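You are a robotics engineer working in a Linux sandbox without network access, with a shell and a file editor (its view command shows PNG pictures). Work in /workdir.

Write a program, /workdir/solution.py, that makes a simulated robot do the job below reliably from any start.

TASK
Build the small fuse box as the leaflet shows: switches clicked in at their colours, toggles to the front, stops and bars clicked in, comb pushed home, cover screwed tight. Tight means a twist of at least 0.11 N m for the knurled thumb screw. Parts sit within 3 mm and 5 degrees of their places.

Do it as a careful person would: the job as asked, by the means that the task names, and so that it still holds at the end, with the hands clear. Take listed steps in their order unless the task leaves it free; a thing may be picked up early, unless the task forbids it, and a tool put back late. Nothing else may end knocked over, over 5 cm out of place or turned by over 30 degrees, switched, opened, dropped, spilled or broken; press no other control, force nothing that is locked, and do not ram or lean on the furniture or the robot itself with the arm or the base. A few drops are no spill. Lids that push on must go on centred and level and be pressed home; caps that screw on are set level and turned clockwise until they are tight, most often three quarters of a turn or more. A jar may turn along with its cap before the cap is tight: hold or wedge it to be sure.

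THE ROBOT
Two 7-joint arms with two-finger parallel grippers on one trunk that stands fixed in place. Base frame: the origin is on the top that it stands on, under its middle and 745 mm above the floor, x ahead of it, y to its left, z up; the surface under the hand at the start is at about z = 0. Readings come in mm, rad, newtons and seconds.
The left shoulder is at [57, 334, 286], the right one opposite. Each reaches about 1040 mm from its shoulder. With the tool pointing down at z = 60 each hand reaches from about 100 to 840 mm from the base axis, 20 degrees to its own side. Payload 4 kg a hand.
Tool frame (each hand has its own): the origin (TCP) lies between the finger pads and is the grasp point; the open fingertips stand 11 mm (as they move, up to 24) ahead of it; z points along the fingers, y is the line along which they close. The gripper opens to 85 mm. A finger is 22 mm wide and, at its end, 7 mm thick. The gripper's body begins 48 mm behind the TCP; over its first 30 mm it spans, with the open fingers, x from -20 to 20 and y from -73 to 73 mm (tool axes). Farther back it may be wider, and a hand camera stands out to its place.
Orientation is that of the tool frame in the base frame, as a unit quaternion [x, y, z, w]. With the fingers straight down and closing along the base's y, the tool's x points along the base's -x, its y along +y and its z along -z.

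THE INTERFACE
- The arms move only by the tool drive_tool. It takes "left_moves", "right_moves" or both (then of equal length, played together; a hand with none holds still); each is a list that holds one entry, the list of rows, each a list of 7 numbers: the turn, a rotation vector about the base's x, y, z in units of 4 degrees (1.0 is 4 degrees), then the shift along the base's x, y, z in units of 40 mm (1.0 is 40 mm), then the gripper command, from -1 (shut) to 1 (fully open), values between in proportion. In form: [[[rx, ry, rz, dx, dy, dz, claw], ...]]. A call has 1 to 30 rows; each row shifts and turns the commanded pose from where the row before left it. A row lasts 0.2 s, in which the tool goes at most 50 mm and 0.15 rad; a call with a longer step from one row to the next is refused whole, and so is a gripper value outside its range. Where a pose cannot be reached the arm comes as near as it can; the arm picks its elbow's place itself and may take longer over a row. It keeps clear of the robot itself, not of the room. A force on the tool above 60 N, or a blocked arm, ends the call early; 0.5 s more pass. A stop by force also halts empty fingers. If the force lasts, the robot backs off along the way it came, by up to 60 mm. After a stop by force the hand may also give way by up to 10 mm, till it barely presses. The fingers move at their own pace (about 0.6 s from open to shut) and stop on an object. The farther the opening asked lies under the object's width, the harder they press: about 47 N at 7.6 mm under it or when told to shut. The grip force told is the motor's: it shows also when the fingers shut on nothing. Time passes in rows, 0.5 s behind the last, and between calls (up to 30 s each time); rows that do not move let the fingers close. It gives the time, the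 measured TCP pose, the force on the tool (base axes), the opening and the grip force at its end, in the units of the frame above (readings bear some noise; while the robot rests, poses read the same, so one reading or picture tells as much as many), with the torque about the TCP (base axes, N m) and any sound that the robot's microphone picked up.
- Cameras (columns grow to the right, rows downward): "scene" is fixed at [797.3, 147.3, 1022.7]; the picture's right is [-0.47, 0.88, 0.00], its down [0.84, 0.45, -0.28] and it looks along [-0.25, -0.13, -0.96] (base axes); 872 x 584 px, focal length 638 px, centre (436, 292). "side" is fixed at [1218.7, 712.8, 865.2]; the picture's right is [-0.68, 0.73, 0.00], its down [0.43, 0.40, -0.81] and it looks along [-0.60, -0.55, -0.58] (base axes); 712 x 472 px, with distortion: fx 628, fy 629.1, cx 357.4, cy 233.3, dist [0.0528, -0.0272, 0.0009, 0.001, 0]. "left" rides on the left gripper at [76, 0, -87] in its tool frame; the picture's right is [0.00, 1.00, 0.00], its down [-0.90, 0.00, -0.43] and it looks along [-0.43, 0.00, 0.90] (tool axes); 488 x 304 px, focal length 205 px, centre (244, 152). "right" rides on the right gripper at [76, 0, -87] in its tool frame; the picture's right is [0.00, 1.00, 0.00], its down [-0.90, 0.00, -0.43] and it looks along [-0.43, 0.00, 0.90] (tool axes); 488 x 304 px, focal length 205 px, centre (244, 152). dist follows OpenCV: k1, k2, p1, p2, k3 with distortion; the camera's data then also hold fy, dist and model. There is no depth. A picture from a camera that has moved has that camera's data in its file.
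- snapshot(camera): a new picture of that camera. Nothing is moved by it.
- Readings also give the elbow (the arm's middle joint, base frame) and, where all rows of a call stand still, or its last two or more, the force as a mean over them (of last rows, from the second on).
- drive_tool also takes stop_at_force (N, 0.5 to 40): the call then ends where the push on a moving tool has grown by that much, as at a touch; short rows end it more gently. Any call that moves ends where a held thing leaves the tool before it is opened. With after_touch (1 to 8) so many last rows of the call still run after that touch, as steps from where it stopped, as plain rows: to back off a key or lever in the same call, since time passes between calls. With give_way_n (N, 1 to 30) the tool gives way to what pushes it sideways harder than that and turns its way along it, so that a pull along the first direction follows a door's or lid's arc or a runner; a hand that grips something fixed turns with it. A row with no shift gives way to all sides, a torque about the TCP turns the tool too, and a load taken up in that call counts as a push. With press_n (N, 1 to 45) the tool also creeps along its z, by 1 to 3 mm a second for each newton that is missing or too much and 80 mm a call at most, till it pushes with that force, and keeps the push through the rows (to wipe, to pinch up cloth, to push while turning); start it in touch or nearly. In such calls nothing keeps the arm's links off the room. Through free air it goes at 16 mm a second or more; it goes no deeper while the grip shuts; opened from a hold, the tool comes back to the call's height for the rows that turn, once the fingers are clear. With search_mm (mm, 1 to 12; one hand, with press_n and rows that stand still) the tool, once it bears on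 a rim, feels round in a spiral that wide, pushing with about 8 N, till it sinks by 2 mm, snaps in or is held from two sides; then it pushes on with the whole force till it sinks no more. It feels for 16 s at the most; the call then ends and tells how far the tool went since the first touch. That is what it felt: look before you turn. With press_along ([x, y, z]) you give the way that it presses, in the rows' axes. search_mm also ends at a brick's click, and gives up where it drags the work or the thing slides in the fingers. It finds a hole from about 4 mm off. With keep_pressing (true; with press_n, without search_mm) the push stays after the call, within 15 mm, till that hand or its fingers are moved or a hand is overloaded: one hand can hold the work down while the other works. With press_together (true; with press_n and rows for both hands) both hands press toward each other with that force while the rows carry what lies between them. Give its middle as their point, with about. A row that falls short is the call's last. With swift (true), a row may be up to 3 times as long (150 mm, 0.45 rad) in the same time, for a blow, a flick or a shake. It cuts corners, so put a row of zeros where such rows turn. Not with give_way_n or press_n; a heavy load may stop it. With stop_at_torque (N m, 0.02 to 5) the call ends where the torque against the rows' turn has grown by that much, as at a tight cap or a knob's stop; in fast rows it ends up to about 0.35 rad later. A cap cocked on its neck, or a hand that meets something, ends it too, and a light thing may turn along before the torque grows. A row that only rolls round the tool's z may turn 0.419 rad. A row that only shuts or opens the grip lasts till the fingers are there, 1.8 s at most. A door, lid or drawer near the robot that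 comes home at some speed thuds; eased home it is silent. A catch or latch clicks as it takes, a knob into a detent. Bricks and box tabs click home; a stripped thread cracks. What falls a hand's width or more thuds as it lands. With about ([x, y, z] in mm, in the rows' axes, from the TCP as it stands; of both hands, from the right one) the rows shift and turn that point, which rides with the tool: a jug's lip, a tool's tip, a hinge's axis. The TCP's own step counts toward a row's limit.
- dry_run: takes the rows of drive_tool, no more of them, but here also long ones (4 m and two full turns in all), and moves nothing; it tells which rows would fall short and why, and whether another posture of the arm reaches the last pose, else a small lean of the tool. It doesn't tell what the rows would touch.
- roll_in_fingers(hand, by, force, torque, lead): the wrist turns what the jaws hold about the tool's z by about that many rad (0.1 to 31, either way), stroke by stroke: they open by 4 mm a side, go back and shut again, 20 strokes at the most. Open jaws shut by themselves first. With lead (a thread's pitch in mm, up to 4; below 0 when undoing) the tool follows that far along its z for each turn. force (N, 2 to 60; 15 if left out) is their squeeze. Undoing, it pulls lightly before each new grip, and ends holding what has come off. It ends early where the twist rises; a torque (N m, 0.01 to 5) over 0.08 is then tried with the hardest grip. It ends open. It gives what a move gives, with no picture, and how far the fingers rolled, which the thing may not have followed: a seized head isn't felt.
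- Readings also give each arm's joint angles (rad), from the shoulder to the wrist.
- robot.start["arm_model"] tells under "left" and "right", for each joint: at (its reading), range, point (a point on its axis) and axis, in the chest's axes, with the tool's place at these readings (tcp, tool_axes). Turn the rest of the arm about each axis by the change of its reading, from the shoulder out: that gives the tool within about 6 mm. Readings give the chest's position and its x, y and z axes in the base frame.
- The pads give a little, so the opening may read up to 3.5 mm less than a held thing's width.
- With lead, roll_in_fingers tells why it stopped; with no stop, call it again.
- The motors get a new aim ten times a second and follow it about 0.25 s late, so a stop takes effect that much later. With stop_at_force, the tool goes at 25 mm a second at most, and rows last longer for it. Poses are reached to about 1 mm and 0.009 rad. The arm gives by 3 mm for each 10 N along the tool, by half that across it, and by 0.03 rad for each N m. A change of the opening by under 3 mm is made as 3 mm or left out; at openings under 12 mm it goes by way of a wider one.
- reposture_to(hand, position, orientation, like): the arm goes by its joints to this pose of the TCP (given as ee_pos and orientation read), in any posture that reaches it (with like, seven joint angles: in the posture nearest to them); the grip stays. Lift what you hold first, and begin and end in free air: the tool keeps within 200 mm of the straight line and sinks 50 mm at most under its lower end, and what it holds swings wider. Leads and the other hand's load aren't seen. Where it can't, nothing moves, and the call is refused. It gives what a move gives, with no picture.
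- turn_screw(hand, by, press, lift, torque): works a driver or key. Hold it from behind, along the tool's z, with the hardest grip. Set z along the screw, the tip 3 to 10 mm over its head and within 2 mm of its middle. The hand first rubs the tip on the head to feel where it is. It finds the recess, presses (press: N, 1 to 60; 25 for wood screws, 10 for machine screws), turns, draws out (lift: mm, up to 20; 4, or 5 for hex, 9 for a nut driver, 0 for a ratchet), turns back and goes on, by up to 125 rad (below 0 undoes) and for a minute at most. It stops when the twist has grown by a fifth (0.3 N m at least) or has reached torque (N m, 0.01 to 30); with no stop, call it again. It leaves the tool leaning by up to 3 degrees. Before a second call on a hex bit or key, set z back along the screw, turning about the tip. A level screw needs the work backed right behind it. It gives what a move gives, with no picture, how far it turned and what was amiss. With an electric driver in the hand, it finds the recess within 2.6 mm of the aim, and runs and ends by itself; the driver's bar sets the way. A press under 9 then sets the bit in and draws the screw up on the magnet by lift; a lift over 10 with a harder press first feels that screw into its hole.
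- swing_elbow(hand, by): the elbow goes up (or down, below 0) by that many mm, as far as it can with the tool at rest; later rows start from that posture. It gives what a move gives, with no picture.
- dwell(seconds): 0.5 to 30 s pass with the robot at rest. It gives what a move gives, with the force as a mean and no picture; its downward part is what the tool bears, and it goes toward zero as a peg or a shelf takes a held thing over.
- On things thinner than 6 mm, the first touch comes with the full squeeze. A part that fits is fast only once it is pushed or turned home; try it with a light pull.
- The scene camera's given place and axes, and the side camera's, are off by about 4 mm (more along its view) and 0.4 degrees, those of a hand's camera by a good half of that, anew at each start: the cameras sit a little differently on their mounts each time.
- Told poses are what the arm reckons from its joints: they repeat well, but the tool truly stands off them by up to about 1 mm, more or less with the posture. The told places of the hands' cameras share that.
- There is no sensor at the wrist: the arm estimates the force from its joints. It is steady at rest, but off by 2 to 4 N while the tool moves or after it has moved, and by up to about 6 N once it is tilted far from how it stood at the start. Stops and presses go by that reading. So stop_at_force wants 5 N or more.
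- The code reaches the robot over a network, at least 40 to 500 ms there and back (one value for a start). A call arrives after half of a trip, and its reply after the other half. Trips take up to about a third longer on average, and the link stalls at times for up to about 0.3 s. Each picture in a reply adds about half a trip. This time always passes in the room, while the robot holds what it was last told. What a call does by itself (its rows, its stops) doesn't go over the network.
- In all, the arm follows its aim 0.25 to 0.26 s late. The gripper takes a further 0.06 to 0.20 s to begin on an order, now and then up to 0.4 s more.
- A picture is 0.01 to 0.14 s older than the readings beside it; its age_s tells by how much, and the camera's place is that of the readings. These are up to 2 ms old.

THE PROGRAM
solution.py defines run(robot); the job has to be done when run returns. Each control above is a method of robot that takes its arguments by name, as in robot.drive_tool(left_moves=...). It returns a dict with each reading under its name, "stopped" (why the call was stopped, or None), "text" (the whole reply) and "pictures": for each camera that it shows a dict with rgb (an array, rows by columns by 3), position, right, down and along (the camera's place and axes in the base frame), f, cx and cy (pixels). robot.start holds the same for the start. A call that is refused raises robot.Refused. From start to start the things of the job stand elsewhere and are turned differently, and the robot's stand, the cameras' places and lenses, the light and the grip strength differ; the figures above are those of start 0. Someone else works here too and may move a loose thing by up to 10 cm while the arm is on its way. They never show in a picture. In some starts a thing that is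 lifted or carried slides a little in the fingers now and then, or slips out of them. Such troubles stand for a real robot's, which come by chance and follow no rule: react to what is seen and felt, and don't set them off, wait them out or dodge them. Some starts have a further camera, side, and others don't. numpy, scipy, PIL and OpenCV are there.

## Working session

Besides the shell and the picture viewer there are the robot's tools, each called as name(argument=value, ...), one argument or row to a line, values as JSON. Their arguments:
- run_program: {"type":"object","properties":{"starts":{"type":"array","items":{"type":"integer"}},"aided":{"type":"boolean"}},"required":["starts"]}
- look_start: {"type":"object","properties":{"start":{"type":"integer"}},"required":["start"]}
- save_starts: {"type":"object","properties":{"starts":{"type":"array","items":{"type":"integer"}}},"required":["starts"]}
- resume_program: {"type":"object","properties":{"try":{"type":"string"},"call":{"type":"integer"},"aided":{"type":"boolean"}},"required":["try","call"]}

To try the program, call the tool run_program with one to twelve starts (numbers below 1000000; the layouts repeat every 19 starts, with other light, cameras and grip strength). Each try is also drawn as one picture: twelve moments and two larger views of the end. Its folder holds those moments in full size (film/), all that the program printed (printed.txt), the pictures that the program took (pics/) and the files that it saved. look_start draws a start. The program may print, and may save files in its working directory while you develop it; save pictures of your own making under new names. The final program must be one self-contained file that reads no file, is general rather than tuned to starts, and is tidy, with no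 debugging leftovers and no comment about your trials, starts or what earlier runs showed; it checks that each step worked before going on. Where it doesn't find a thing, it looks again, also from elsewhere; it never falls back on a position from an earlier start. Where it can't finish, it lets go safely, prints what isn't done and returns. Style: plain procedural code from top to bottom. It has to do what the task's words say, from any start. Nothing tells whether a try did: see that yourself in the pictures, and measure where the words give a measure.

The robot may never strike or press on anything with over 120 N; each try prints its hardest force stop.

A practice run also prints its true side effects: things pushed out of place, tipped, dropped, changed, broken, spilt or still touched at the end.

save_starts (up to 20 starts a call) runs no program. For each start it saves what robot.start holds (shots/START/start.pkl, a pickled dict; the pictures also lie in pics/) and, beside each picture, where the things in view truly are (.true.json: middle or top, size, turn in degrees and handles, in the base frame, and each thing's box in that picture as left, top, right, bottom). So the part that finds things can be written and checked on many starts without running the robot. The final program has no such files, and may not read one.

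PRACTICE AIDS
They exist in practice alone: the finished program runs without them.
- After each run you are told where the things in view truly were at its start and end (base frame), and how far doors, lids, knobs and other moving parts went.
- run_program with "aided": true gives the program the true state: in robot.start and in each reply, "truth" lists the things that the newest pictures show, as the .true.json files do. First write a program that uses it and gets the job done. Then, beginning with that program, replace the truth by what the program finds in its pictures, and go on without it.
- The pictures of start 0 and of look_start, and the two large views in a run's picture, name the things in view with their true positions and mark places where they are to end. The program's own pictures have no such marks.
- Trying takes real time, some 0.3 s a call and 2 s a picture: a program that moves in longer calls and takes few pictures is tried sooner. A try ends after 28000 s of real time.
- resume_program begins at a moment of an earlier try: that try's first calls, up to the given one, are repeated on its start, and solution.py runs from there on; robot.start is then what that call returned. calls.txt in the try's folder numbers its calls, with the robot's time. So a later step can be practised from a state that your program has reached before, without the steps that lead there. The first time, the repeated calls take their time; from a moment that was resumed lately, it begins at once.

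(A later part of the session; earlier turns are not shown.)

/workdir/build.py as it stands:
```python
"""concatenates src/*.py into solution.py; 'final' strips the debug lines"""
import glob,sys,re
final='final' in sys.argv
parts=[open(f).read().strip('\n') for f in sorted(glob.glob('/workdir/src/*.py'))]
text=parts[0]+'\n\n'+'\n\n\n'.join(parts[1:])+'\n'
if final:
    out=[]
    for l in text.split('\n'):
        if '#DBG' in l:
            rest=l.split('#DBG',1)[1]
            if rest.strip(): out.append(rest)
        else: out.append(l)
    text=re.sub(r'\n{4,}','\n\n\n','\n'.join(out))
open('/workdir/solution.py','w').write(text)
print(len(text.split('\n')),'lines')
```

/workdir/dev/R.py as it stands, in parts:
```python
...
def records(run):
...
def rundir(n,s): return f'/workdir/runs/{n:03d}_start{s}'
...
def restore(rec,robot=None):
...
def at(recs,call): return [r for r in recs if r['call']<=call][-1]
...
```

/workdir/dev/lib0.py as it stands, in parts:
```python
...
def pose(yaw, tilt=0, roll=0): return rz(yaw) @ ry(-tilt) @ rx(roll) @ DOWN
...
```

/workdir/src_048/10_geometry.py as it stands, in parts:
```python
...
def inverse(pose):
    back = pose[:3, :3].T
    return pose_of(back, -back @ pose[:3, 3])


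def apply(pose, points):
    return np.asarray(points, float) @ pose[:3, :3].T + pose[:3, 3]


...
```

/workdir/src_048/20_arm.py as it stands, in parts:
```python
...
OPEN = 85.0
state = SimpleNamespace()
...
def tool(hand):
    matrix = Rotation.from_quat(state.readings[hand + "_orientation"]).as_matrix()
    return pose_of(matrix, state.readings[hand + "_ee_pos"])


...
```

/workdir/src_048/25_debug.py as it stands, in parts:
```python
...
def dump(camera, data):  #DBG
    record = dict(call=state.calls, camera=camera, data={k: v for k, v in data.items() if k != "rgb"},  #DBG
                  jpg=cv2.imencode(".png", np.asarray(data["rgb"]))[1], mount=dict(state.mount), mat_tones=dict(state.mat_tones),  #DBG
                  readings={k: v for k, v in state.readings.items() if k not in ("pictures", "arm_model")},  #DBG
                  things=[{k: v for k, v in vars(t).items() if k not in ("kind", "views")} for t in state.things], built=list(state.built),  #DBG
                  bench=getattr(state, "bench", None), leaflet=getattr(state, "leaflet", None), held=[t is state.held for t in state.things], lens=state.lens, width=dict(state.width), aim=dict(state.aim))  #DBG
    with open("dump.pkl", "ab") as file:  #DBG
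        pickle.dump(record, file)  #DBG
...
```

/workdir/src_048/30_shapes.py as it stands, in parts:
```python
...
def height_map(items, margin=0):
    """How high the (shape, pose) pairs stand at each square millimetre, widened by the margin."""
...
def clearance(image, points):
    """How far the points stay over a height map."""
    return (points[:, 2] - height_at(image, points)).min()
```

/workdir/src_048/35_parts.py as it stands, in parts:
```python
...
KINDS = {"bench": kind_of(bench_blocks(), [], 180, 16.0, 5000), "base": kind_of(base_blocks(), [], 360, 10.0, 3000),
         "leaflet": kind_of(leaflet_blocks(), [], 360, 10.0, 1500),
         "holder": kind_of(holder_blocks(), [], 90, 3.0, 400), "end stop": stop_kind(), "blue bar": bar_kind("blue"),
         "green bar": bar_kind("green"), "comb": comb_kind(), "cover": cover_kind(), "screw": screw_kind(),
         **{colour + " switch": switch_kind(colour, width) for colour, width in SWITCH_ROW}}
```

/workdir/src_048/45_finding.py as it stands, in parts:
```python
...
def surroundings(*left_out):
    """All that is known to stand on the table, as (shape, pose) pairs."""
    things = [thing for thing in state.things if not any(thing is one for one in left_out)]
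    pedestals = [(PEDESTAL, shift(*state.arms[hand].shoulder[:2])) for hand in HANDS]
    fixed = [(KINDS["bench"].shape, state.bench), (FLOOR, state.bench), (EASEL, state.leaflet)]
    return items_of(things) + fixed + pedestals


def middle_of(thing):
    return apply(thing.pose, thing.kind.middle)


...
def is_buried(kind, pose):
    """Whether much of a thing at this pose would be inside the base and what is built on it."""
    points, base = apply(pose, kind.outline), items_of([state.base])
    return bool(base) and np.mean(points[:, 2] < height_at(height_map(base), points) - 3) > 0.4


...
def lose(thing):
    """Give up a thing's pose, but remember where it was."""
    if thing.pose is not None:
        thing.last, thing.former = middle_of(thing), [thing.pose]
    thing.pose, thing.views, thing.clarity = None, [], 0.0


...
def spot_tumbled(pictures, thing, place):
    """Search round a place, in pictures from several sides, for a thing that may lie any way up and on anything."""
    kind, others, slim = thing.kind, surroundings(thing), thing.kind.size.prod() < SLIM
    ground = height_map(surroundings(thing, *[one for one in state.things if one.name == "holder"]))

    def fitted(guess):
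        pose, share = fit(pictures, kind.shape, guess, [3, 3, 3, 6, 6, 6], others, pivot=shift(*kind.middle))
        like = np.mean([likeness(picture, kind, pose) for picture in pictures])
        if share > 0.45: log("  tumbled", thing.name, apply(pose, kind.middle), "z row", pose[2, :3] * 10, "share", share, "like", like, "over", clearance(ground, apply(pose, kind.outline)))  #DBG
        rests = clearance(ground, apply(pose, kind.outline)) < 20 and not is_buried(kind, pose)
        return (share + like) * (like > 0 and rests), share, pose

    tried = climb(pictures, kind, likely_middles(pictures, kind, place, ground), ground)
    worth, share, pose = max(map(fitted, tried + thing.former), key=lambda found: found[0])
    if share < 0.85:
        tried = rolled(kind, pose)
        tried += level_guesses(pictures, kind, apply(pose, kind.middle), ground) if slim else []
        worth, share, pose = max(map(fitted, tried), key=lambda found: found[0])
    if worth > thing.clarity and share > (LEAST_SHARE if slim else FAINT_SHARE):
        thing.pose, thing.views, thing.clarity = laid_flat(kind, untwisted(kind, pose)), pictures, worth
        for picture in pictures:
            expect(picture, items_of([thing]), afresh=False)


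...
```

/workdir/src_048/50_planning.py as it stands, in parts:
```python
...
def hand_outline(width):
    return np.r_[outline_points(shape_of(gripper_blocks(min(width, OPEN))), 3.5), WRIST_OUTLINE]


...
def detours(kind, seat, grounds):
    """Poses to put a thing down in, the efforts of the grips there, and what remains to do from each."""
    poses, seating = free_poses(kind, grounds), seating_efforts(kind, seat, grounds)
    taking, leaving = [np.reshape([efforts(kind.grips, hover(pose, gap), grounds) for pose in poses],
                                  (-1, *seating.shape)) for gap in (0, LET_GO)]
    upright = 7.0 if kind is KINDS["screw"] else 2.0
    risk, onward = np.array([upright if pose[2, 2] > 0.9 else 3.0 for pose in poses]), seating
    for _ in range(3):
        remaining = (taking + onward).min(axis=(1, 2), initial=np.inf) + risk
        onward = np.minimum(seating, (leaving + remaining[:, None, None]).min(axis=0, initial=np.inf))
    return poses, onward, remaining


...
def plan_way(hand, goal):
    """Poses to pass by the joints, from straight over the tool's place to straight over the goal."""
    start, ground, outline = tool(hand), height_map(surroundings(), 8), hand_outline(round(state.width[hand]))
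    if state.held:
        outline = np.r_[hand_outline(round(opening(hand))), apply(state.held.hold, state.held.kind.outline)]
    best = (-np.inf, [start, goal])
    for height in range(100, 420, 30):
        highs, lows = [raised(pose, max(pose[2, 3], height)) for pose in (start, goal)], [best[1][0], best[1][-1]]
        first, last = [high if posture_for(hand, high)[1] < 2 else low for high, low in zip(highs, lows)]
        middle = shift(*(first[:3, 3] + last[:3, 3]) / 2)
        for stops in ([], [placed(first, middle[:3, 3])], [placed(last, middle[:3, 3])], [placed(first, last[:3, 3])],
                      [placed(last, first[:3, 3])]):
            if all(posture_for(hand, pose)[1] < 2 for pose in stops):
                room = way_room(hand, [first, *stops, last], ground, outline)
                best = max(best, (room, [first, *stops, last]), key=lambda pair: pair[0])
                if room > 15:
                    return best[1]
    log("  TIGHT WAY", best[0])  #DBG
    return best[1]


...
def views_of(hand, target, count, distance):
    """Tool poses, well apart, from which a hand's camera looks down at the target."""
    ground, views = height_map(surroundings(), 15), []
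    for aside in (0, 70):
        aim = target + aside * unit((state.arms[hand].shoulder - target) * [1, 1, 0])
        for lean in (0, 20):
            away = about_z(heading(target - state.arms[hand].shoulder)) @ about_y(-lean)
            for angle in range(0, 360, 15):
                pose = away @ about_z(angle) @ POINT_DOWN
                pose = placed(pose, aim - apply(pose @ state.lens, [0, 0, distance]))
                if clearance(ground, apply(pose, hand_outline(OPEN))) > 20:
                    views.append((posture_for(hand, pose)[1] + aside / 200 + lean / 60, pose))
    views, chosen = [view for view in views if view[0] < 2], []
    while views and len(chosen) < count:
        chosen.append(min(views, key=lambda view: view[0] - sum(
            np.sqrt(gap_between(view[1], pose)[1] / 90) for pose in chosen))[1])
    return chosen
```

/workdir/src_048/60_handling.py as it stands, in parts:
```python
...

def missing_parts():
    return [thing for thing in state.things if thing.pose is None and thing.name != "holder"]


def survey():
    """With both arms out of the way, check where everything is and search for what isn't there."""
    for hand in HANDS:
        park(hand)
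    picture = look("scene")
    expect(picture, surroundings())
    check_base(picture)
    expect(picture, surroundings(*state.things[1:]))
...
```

View /workdir/pics/v.png

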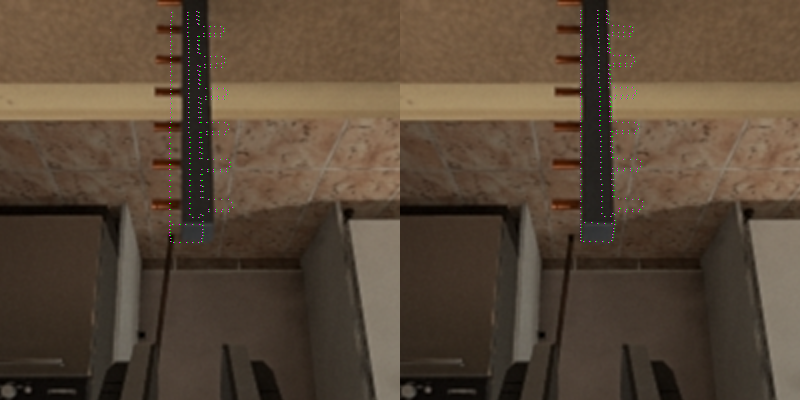

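```bash
cd /workdir; awk -F'[][ ]' '$2>=525 && $2<=600' runs/052_start1007/log.txt | cut -c1-150 | awk '{ if ($3=="tumbled") { s=$(NF-4)+$(NF-2); if (s>0.75) print } else print }' | head -70; grep -n "def comb_blocks" -A14 src/35_parts.py
```

```text
[530 894]   base [0.7,-0.5,0.1] [0.1,-0.,-0.] share 0.88
[530 894] survey: missing ['holder']
[530 894]   face grips 2776 308 11.61
[530 894] plan right cost 11.61 grip 13.90 False tool [563.9,-455.9,146.5] 90.41 lean 60.00
[551 955] inspect [563.5,-394.8,20.5] ['comb'] 3
[551 955]   tumbled comb [565.6,-394.7,20.4] z row [0.1,10.,0.6] share 0.79 like 0.23 over -1.18
[551 955]   tumbled comb [565.3,-394.6,20.9] z row [-0.1,10.,-0.4] share 0.82 like 0.20 over -0.22
[551 955]   tumbled comb [563.4,-394.7,12.6] z row [-0.,-9.2,-3.8] share 0.62 like 0.20 over -7.23
[551 955]   tumbled comb [571.4,-389.6,3.5] z row [-0.1,-2.4,9.7] share 0.58 like 0.23 over -12.68
[551 955]   tumbled comb [566.,-384.9,9.9] z row [-0.1,-10.,0.4] share 0.67 like 0.19 over -11.05
[551 955]   tumbled comb [565.2,-394.7,20.9] z row [-0.1,10.,-0.5] share 0.84 like 0.20 over -0.18
[551 955]   tumbled comb [565.2,-394.7,20.9] z row [-0.1,10.,-0.5] share 0.84 like 0.20 over -0.18
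[551 955]   tumbled comb [565.2,-394.7,20.9] z row [-0.1,10.,-0.5] share 0.84 like 0.20 over -0.18
[551 955]   tumbled comb [565.9,-394.4,9.9] z row [-0.1,-10.,0.4] share 0.76 like 0.22 over -10.87
[551 955]   tumbled comb [565.6,-394.7,20.4] z row [0.1,10.,0.6] share 0.80 like 0.23 over -1.22
[551 955]   tumbled comb [565.5,-394.4,9.3] z row [0.,-10.,-0.1] share 0.84 like 0.21 over -11.43
[551 955]   tumbled comb [565.6,-394.7,20.4] z row [0.1,10.,0.6] share 0.78 like 0.23 over -1.23
[551 955]   tumbled comb [565.6,-394.7,20.4] z row [0.1,10.,0.6] share 0.78 like 0.23 over -1.25
[551 955]   tumbled comb [565.6,-394.7,20.4] z row [0.1,10.,0.6] share 0.79 like 0.23 over -1.24
[551 955]   tumbled comb [565.6,-394.7,20.4] z row [0.1,10.,0.6] share 0.79 like 0.23 over -1.28
[551 955]   tumbled comb [565.6,-394.7,20.4] z row [0.1,10.,0.6] share 0.79 like 0.23 over -1.26
[551 955]   tumbled comb [565.6,-394.7,20.4] z row [0.1,10.,0.6] share 0.79 like 0.23 over -1.26
[551 955]   tumbled comb [565.6,-394.6,20.4] z row [0.1,10.,0.6] share 0.79 like 0.23 over -1.28
[551 955]   tumbled comb [565.6,-394.6,20.4] z row [0.1,10.,0.6] share 0.78 like 0.23 over -1.28
[551 955]   tumbled comb [565.6,-394.6,20.4] z row [0.1,10.,0.6] share 0.79 like 0.23 over -1.28
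[551 955]   tumbled comb [565.2,-394.7,20.9] z row [-0.1,10.,-0.5] share 0.84 like 0.20 over -0.18
[551 955]   tumbled comb [565.2,-394.6,20.9] z row [-0.1,10.,-0.5] share 0.83 like 0.20 over -0.19
[551 955]   tumbled comb [565.2,-394.7,20.9] z row [-0.1,10.,-0.5] share 0.83 like 0.20 over -0.19
[551 955]   tumbled comb [565.2,-394.6,20.9] z row [-0.1,10.,-0.5] share 0.83 like 0.20 over -0.18
[551 955]   tumbled comb [565.2,-394.6,20.9] z row [-0.1,10.,-0.5] share 0.83 like 0.20 over -0.18
[551 955]   tumbled comb [565.2,-394.6,20.9] z row [-0.1,10.,-0.5] share 0.83 like 0.20 over -0.18
[551 955]   tumbled comb [565.2,-394.6,20.9] z row [-0.1,10.,-0.5] share 0.83 like 0.20 over -0.19
[551 955]   tumbled comb [565.2,-394.6,20.9] z row [-0.1,10.,-0.5] share 0.83 like 0.20 over -0.19
[551 955]   tumbled comb [565.2,-394.6,20.9] z row [-0.1,10.,-0.5] share 0.83 like 0.20 over -0.18
[551 955]   face grips 2776 970 10.53
[551 955] plan right cost 10.53 grip 13.90 False tool [565.5,-393.6,154.6] -89.53 lean 30.00
[554 985]   askew [565.4,-394.1,20.4] share 0.63
[554 985]   face grips 2776 970 10.29
[554 985] plan right cost 10.29 grip 13.90 False tool [565.4,-393.3,154.6] -88.56 lean 30.00
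[560 998]   near [-0.4,-0.8,-0.] 1.26 share 0.46 wide 29.90
[577 1032] inspect [565.4,-394.1,20.4] ['comb'] 3
[577 1032]   tumbled comb [565.5,-394.6,20.2] z row [0.1,10.,0.7] share 0.82 like 0.22 over -1.25
[577 1032]   tumbled comb [565.2,-394.6,20.6] z row [-0.,10.,-0.5] share 0.83 like 0.20 over -0.44
[577 1032]   tumbled comb [563.4,-394.1,9.4] z row [0.1,-9.9,-1.6] share 0.63 like 0.21 over -11.56
[577 1032]   tumbled comb [561.3,-394.3,12.8] z row [0.,-7.9,6.1] share 0.64 like 0.15 over -6.06
[577 1032]   tumbled comb [565.1,-394.6,20.8] z row [-0.,10.,-0.8] share 0.83 like 0.20 over -0.39
[577 1032]   tumbled comb [565.1,-376.6,20.6] z row [-0.1,10.,-0.5] share 0.68 like 0.12 over -0.60
[577 1032]   tumbled comb [565.6,-412.7,20.] z row [0.1,10.,0.4] share 0.67 like 0.15 over -1.22
[577 1032]   tumbled comb [565.4,-394.4,8.9] z row [0.1,-10.,-0.1] share 0.86 like 0.20 over -11.88
[577 1032]   face grips 2776 970 10.54
[577 1032] plan right cost 10.54 grip 13.90 False tool [565.5,-402.2,154.6] -89.57 lean 30.00
[580 1046]   askew [565.4,-389.1,20.5] share 0.76
[580 1046]   face grips 2776 968 10.33
[580 1046] plan right cost 10.33 grip 13.90 False tool [565.5,-396.9,154.6] -88.74 lean 30.01
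[584 1058]   near [-0.6,1.,-0.] 1.14 share 0.34 wide 29.90
[596 1088] inspect [565.4,-389.1,20.5] ['comb'] 3
[596 1088]   tumbled comb [565.7,-394.6,19.8] z row [0.1,10.,0.5] share 0.79 like 0.21 over -1.75
[596 1088]   tumbled comb [565.3,-394.7,20.5] z row [-0.,10.,-0.5] share 0.82 like 0.19 over -0.50
[596 1088]   tumbled comb [571.4,-394.3,11.3] z row [-0.,-5.7,8.2] share 0.60 like 0.20 over -5.09
[596 1088]   tumbled comb [563.4,-394.7,12.5] z row [0.1,-9.3,-3.7] share 0.63 like 0.18 over -7.63
[596 1088]   tumbled comb [565.1,-376.7,20.8] z row [-0.,10.,-0.7] share 0.68 like 0.12 over -0.30
[596 1088]   tumbled comb [565.8,-412.7,19.6] z row [0.1,10.,0.7] share 0.65 like 0.14 over -2.16
[596 1088]   tumbled comb [565.4,-394.4,8.6] z row [0.1,-10.,0.1] share 0.85 like 0.19 over -12.26
[596 1088]   face grips 2776 970 10.53
[596 1088] plan right cost 10.53 grip 13.90 False tool [565.4,-395.2,154.6] -89.54 lean 30.00
[599 1103]   askew [566.7,-392.9,20.4] share 0.76
[599 1103]   face grips 2776 969 10.31
[599 1103] plan right cost 10.31 grip 13.90 False tool [566.7,-393.8,154.6] -89.77 lean 30.00
44:def comb_blocks():
45-    return [block("slate", span(0, 131.6), (-11.5, 0.2), (0, 13.6)),
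46-            block("copper", span(0, 127), (-4.3, -0.4), span(13.6, 0.6)),
47-            *[block("copper", span(18 * tooth, 4.3), (-1, 11.4), (6, 7.5)) for tooth in range(-3, 4)]]
48-
49-
50-def screw_blocks():
51-    return [disc("dark", 0, 0, 10.4, (16, 26)), disc("dark", 0, 0, 6, (12, 17)), disc("slate", 0, 0, 2.5, (0, 13))]
52-
53-
54-def holder_blocks():
55-    return [block("wood", (-12, 12), (-12, 12), (0, 11.8)), disc("dark", 0, 0, 2.8, span(11.8, 0.2))]
56-
57-
58-def cover_blocks():
```

```bash
cd /workdir/dev; cat > t72.py <<'E'
from R import *
recs=records(rundir(52,1007))
ims=[]
for r in recs:
    if 530<r['call']<=560:
        p=restore(r)
        comb=[t for t in state.things if t.name=='comb'][0]
        print(r['call'],r['camera'],None if comb.pose is None else comb.pose[2,:3].round(2))
        ims.append(p.raw)
ims=[i for i in ims if i.shape[1]==488]
while len(ims)%3: ims.append(0*ims[0])
cv2.imwrite('/workdir/pics/v.png',np.vstack([np.hstack(ims[i:i+3]) for i in range(0,len(ims),3)])[...,::-1])
E
python t72.py
```

```text
535 right [-0.  1.  0.]
541 right None
546 right None
551 right None
554 right [ 0. -1. -0.]
560 right [ 0. -1.  0.]
```

View /workdir/pics/v.png

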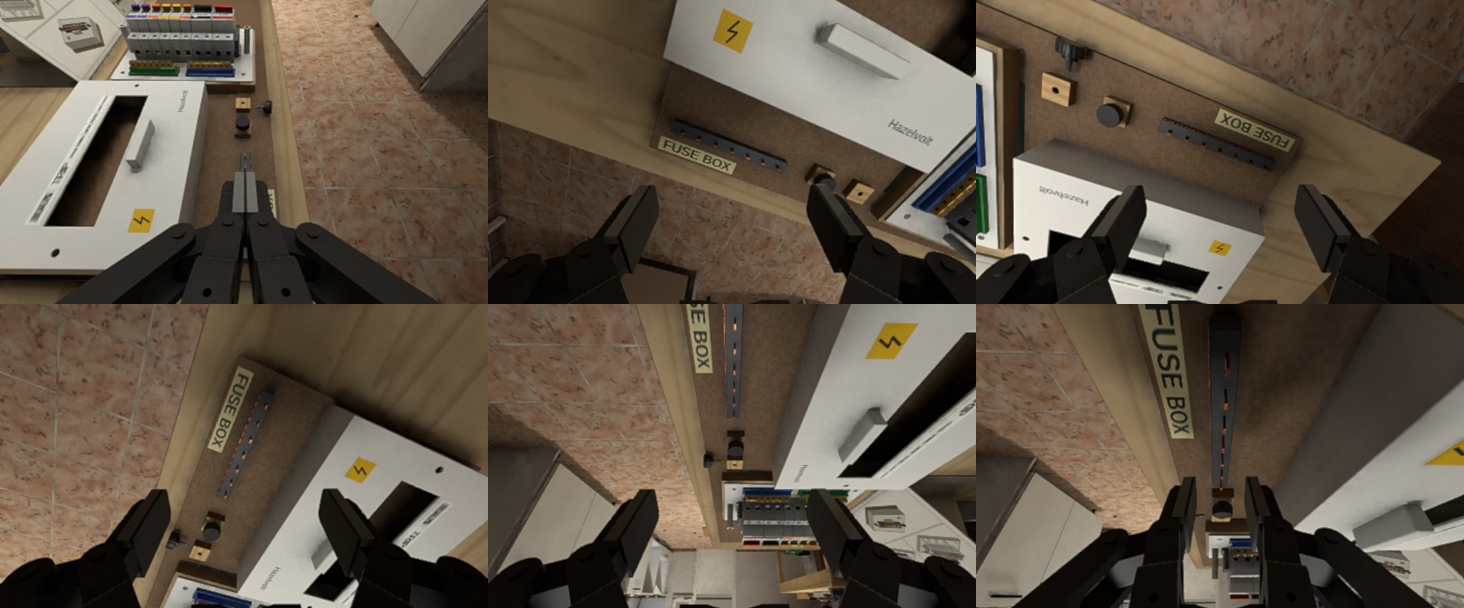

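```bash
cd /workdir; python - <<'E'
import re
def sub(path,a,b):
    s=open(path).read(); assert s.count(a)==1,(path,a,s.count(a)); open(path,'w').write(s.replace(a,b))
sub('src/45_finding.py','''    ground = height_map(surroundings(thing, *[one for one in state.things if one.name == "holder"]))

    def fitted(guess):''','''    ground = height_map(surroundings(thing, *[one for one in state.things if one.name == "holder"]))
    bench = height_map([(KINDS["bench"].shape, state.bench)])

    def fitted(guess):''')
sub('src/45_finding.py','''        rests = clearance(ground, apply(pose, kind.outline)) < 20 and not is_buried(kind, pose)
        return (share + like) * (like > 0 and rests), share, pose
''','''        afloat, sunk = clearance(ground, apply(pose, kind.outline)), -clearance(bench, apply(pose, kind.outline))
        possible = like > 0 and afloat < 20 and not is_buried(kind, pose)
        return (share + like - 0.03 * max(sunk - 3, 0)) * possible, share, pose
''')
sub('src/45_finding.py','''def middle_of(thing):''','''def missing_parts():
    return [thing for thing in state.things if thing.pose is None and thing.name != "holder"]


def obstacles():
    """The surroundings, with the missing parts where they last stood."""
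    return surroundings() + [(thing.kind.shape, pose) for thing in missing_parts() if thing is not state.held
                             for pose in thing.former]


def middle_of(thing):''')
sub('src/60_handling.py','''def missing_parts():
    return [thing for thing in state.things if thing.pose is None and thing.name != "holder"]


''','')
sub('src/50_planning.py','tool(hand), height_map(surroundings(), 8), hand_outline','tool(hand), height_map(obstacles(), 8), hand_outline')
sub('src/50_planning.py','ground, views = height_map(surroundings(), 15), []','ground, views = height_map(obstacles(), 15), []')
sub('src/50_planning.py','''    risk, onward = np.array([upright if pose[2, 2] > 0.9 else 3.0 for pose in poses]), seating
''','''    near_edge = [max(-apply(inverse(state.bench) @ pose, kind.middle)[1], 0) / 100 for pose in poses]
    risk, onward = np.add([upright if pose[2, 2] > 0.9 else 3.0 for pose in poses], near_edge), seating
''')
E
python build.py; grep -n "def height_map" -A32 src/30_shapes.py; grep -n "def bench_blocks" -A6 src/35_parts.py; cat dev/t40.py; grep -n "former" src/*.py | cut -c1-170
```

```text
2260 lines
149:def height_map(items, margin=0):
150-    """How high the (shape, pose) pairs stand at each square millimetre, widened by the margin."""
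151-    image = np.zeros((1800, 1400), np.float32)
152-    shape = joined(items)
153-    outlines = corners(shape).reshape(-1, 8, 3)
154-    for number in np.flatnonzero(shape.rounds & (shape.poses[:, 2, 2] > 0.99)):
155-        ring = [about_z(45 * corner)[:3, 0] * 1.05 + [0, 0, 1] for corner in range(8)]
156-        outlines[number] = apply(shape.poses[number], ring * shape.halves[number])
157-    for outline in outlines[np.argsort(outlines[:, :, 2].max(axis=1))]:
158-        hull = cv2.convexHull(np.int32(16 * (outline[:, :2] + MAP_ORIGIN)))
159-        cv2.fillConvexPoly(image, hull, outline[:, 2].max(), shift=4)
160-    return cv2.dilate(image, cv2.getStructuringElement(cv2.MORPH_ELLIPSE, (2 * margin + 1, 2 * margin + 1)))
161-
162-
163-def height_at(image, points):
164-    columns, rows = np.int32(points[:, :2] + MAP_ORIGIN + 0.5).T
165-    return image.take(rows * image.shape[1] + columns, mode="clip")
166-
167-
168-def clearance(image, points):
169-    """How far the points stay over a height map."""
170-    return (points[:, 2] - height_at(image, points)).min()
96:def bench_blocks():
97-    """The mat, its pad and label, and the table top round it."""
98-    return [block("mat", (-MAT_X, MAT_X), (-MAT_Y, MAT_Y), (0, 4)), block("pad", (-135, 135), (-100, 115), (3, 6)),
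99-            block("mask", (-414, -320), (-154, -133), (3, 4.2)),
100-            block("table", (-MAT_X - 30, MAT_X + 30), (-MAT_Y - 25, MAT_Y + 25), (-0.5, 0))]
101-
102-
# spot_tumbled over the stored cases; compares with the best pose ever found
from R import *
import L
L.log=lambda *a:None
files=sorted(f for f in glob.glob('cases/*.pkl') if any(os.path.basename(f).startswith(a) for a in sys.argv[2:]))
ims=[]
for f in files:
    name,place,rs=pickle.load(open(f,'rb'));ps=[restore(r) for r in rs]
    c=[t for t in state.things if t.name==name and t.pose is None]
    if not c: continue
    t=min(c,key=lambda t:1e9 if t.last is None else np.linalg.norm(t.last-place));t.former=[]
    for p in ps: expect(p,surroundings())
    t0=time.process_time();spot_tumbled(ps,t,place);dt=time.process_time()-t0
    ref=f.replace('cases/','refs/');old=pickle.load(open(ref,'rb')) if os.path.exists(ref) else (0,None)
    share=0 if t.pose is None else fit(ps,t.kind.shape,t.pose,[1]*6,surroundings(t),None,(2,1.5),shift(*t.kind.middle))[1]
    if share>old[0]: pickle.dump((share,t.pose),open(ref,'wb'))
    print(os.path.basename(f)[:-4],name[:8],'-' if t.pose is None else f'{middle_of(t).round()} {t.pose[2,:3].round(1)}',f'{share:.2f} best {old[0]:.2f}','WORSE'*int(share<old[0]-0.07),'BETTER'*int(share>old[0]+0.07),f'{dt:.0f}s',flush=True)
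    P=place*[1,1,0]+[0,0,30] if t.pose is None else middle_of(t)
    for p in ps:
        S=2 if t.kind.size.max()>40 else 4;S=1 if t.kind.big or t.pose is None else S
        im=overlay(p,[] if t.pose is None else [(t.kind.shape,t.pose)],S,surroundings(t));u,v=(project(p,P[None])[0].clip(0,p.size)*S).astype(int)
        k=np.pad(im,((100,100),(100,100),(0,0)))[v:v+200,u:u+200].copy();cv2.putText(k,os.path.basename(f)[:-4],(3,15),0,0.5,(255,0,0),1);ims.append(k)
show(ims,9,f'/workdir/pics/{sys.argv[1]}.png')
src/45_finding.py:29:                             for pose in thing.former]
src/45_finding.py:94:        thing.last, thing.former = middle_of(thing), [thing.pose]
src/45_finding.py:316:    worth, share, pose = max(map(fitted, tried + thing.former), key=lambda found: found[0])
src/70_job.py:19:    state.things = [SimpleNamespace(name=name, kind=KINDS[name], pose=None, clarity=0.0, last=None, former=[], views=[],
```

```bash
cd /workdir/dev; ls cases | wc -l; nproc; cat > t73.py <<'E'
from R import *
recs=records(rundir(52,1007))
rs=[r for r in recs if r['call'] in (541,546,551)]
pickle.dump(('comb',np.array([563.5,-394.8,20.5]),rs),open('cases/052_1007_551.pkl','wb'))
r=at(recs,627); p=restore(r)
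comb=[t for t in state.things if t.name=='comb'][0]
true=comb.pose; lose(comb)
g=height_map([(comb.kind.shape,true)],0)
for d in (215,280):
    vs=views_of('right',np.r_[comb.last[:2],30],3,d)
    print(d,[(v[:3,3].round(),round(clearance(g,apply(v,hand_outline(OPEN))))) for v in vs])
    for v in vs: print([w[:3,3].round() for w in plan_way('right',v)])
E
python t73.py; ls cases | cut -c1-3 | sort | uniq -c
```

```text
57
2
215 [(array([545., 141., 136.]), 43), (array([503., 123., 136.]), 125), (array([533., 156., 136.]), 43)]
[array([528., 151., 206.]), array([545., 141., 190.])]
[array([528., 151., 206.]), array([503., 123., 136.])]
[array([528., 151., 206.]), array([530., 154., 198.]), array([533., 156., 190.])]
280 [(array([538., 114., 195.]), 156), (array([519., 158., 198.]), 87), (array([505., 156., 195.]), 140)]
[array([528., 151., 206.]), array([538., 114., 195.])]
[array([528., 151., 206.]), array([519., 158., 198.])]
[array([528., 151., 206.]), array([505., 156., 195.])]
      1 052
     19 24_
      3 27_
      1 31_
      3 34_
      1 36_
     26 37_
      4 46_
```

```bash
cd /workdir/dev; export OMP_NUM_THREADS=1 OPENBLAS_NUM_THREADS=1; (python t40.py a 052 24_ 27_ 31_ 34_ 36_ > a.out 2>&1 &) ; python t40.py b 37_ 46_ > b.out 2>&1; sleep 20; cat a.out b.out | grep -E "WORSE|BETTER|052|Error|error" ; cat a.out b.out | wc -l
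```

```text
052_1007_551 comb [ 565. -395.   20.] [-0.  1. -0.] 0.81 best 0.00  BETTER 20s
37_67_476 yellow s [ 511. -112.   50.] [-1.  -0.1 -0. ] 0.54 best 0.70 WORSE  9s
37_69_542 end stop - 0.00 best 0.56 WORSE  6s
58
```

```bash
cd /workdir/dev; cat L.py D.py | head -30; cp ../src/45_finding.py /tmp/45.py; sed -i 's/- 0.03 \* max(sunk - 3, 0)/- 0.0 * max(sunk - 3, 0)/' ../src/45_finding.py; (cd ..; python build.py); python t40.py c 37_67_476 37_69_542; cp /tmp/45.py ../src/45_finding.py; (cd ..; python build.py); grep -n "0.03 \* max(sunk" ../solution.py
```

```text
"""loads all src files into one namespace, with dev helpers"""
import glob,os,pickle,sys,json
for _f in sorted(glob.glob('/workdir/src/*.py')):
    exec(compile(open(_f).read(),_f,'exec'),globals())
np.set_printoptions(precision=2, suppress=True, linewidth=170)
def hp(yaw,tilt=0,p=(0,0,0),roll=0): return shift(*p)@about_z(yaw)@about_y(-tilt)@about_x(roll)@POINT_DOWN
def brief(h, tag=''):
    S=state.readings
    extra = [l[:200] for l in S['text'].split('\n') if not l.startswith(('left', 'right', 'chest', 'clock', 'truth'))]
    print(tag, f't={S["clock"]}', tool(h)[:3,3], 'err',tool(h)[:3,3]-state.aim[h][:3,3], 'F', force(h), 'T', S[h+'_ft_torque'], 'w', S[h+'_grip_width'], S[h+'_finger_force'], extra)
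def dlook(h,target,dist,yaw,tilt,safe=170,roll=0):
    R=hp(yaw,tilt,roll=roll)
    p=np.array(target)-dist*R[:3,:3]@[-0.25,0,0.968]-R[:3,:3]@[76,0,-87]
    T=placed(R,p); a=state.aim[h]
    move(h,raised(a,max(safe,a[2,3])),raised(T,max(safe,p[2])),T)
    e=tool(h)[:3,3]-p
    print('look',h,p.round(),'err',e,np.degrees(turn_vector(tool(h)@inverse(T))))
    return command('snapshot',camera=h)
def tr(*names):
    for t in state.readings.get('truth') or []:
        if any(n in t['name'] for n in names): print('   T',t['name'],t['centre'],t['yaw'],t['tilt'],{k:v for k,v in t.items() if k not in('name','centre','size','yaw','tilt','box','foot_top_z')} or '')
def snap(c='scene'): return command('snapshot',camera=c)
def carry(h,T,safe=170,**k):
    a=state.aim[h]; move(h,raised(a,max(safe,a[2,3])),raised(T,max(safe,T[2,3])),**k); settle(h,T)
def short(h,tag=''):
    S=state.readings
    extra = [l[:160] for l in S['text'].split('\n') if not l.startswith(('left_', 'right_', 'chest', 'clock', 'truth')) and 'joints allow' not in l]
    print(tag, tool(h)[:3,3], 'e',(tool(h)[:3,3]-state.aim[h][:3,3]).round(1), 'F', force(h), 'w', S[h+'_grip_width'], extra or '')
def xpush(h,way,most=50,fb=0.25,tag='',n=12,back=True):
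    start=state.aim[h]; f0=force(h); way=np.array(way,float); log=[]
2260 lines
37_67_476 yellow s [ 511. -112.   50.] [-1.  -0.1 -0. ] 0.54 best 0.70 WORSE  9s
37_69_542 end stop - 0.00 best 0.56 WORSE  7s
2260 lines
1297:        return (share + like - 0.03 * max(sunk - 3, 0)) * possible, share, pose
```

```bash
cd /workdir; rm -rf src_053; cp -r src src_053; echo '{}' > dev/test.txt; python build.py
```

```text
2260 lines
```

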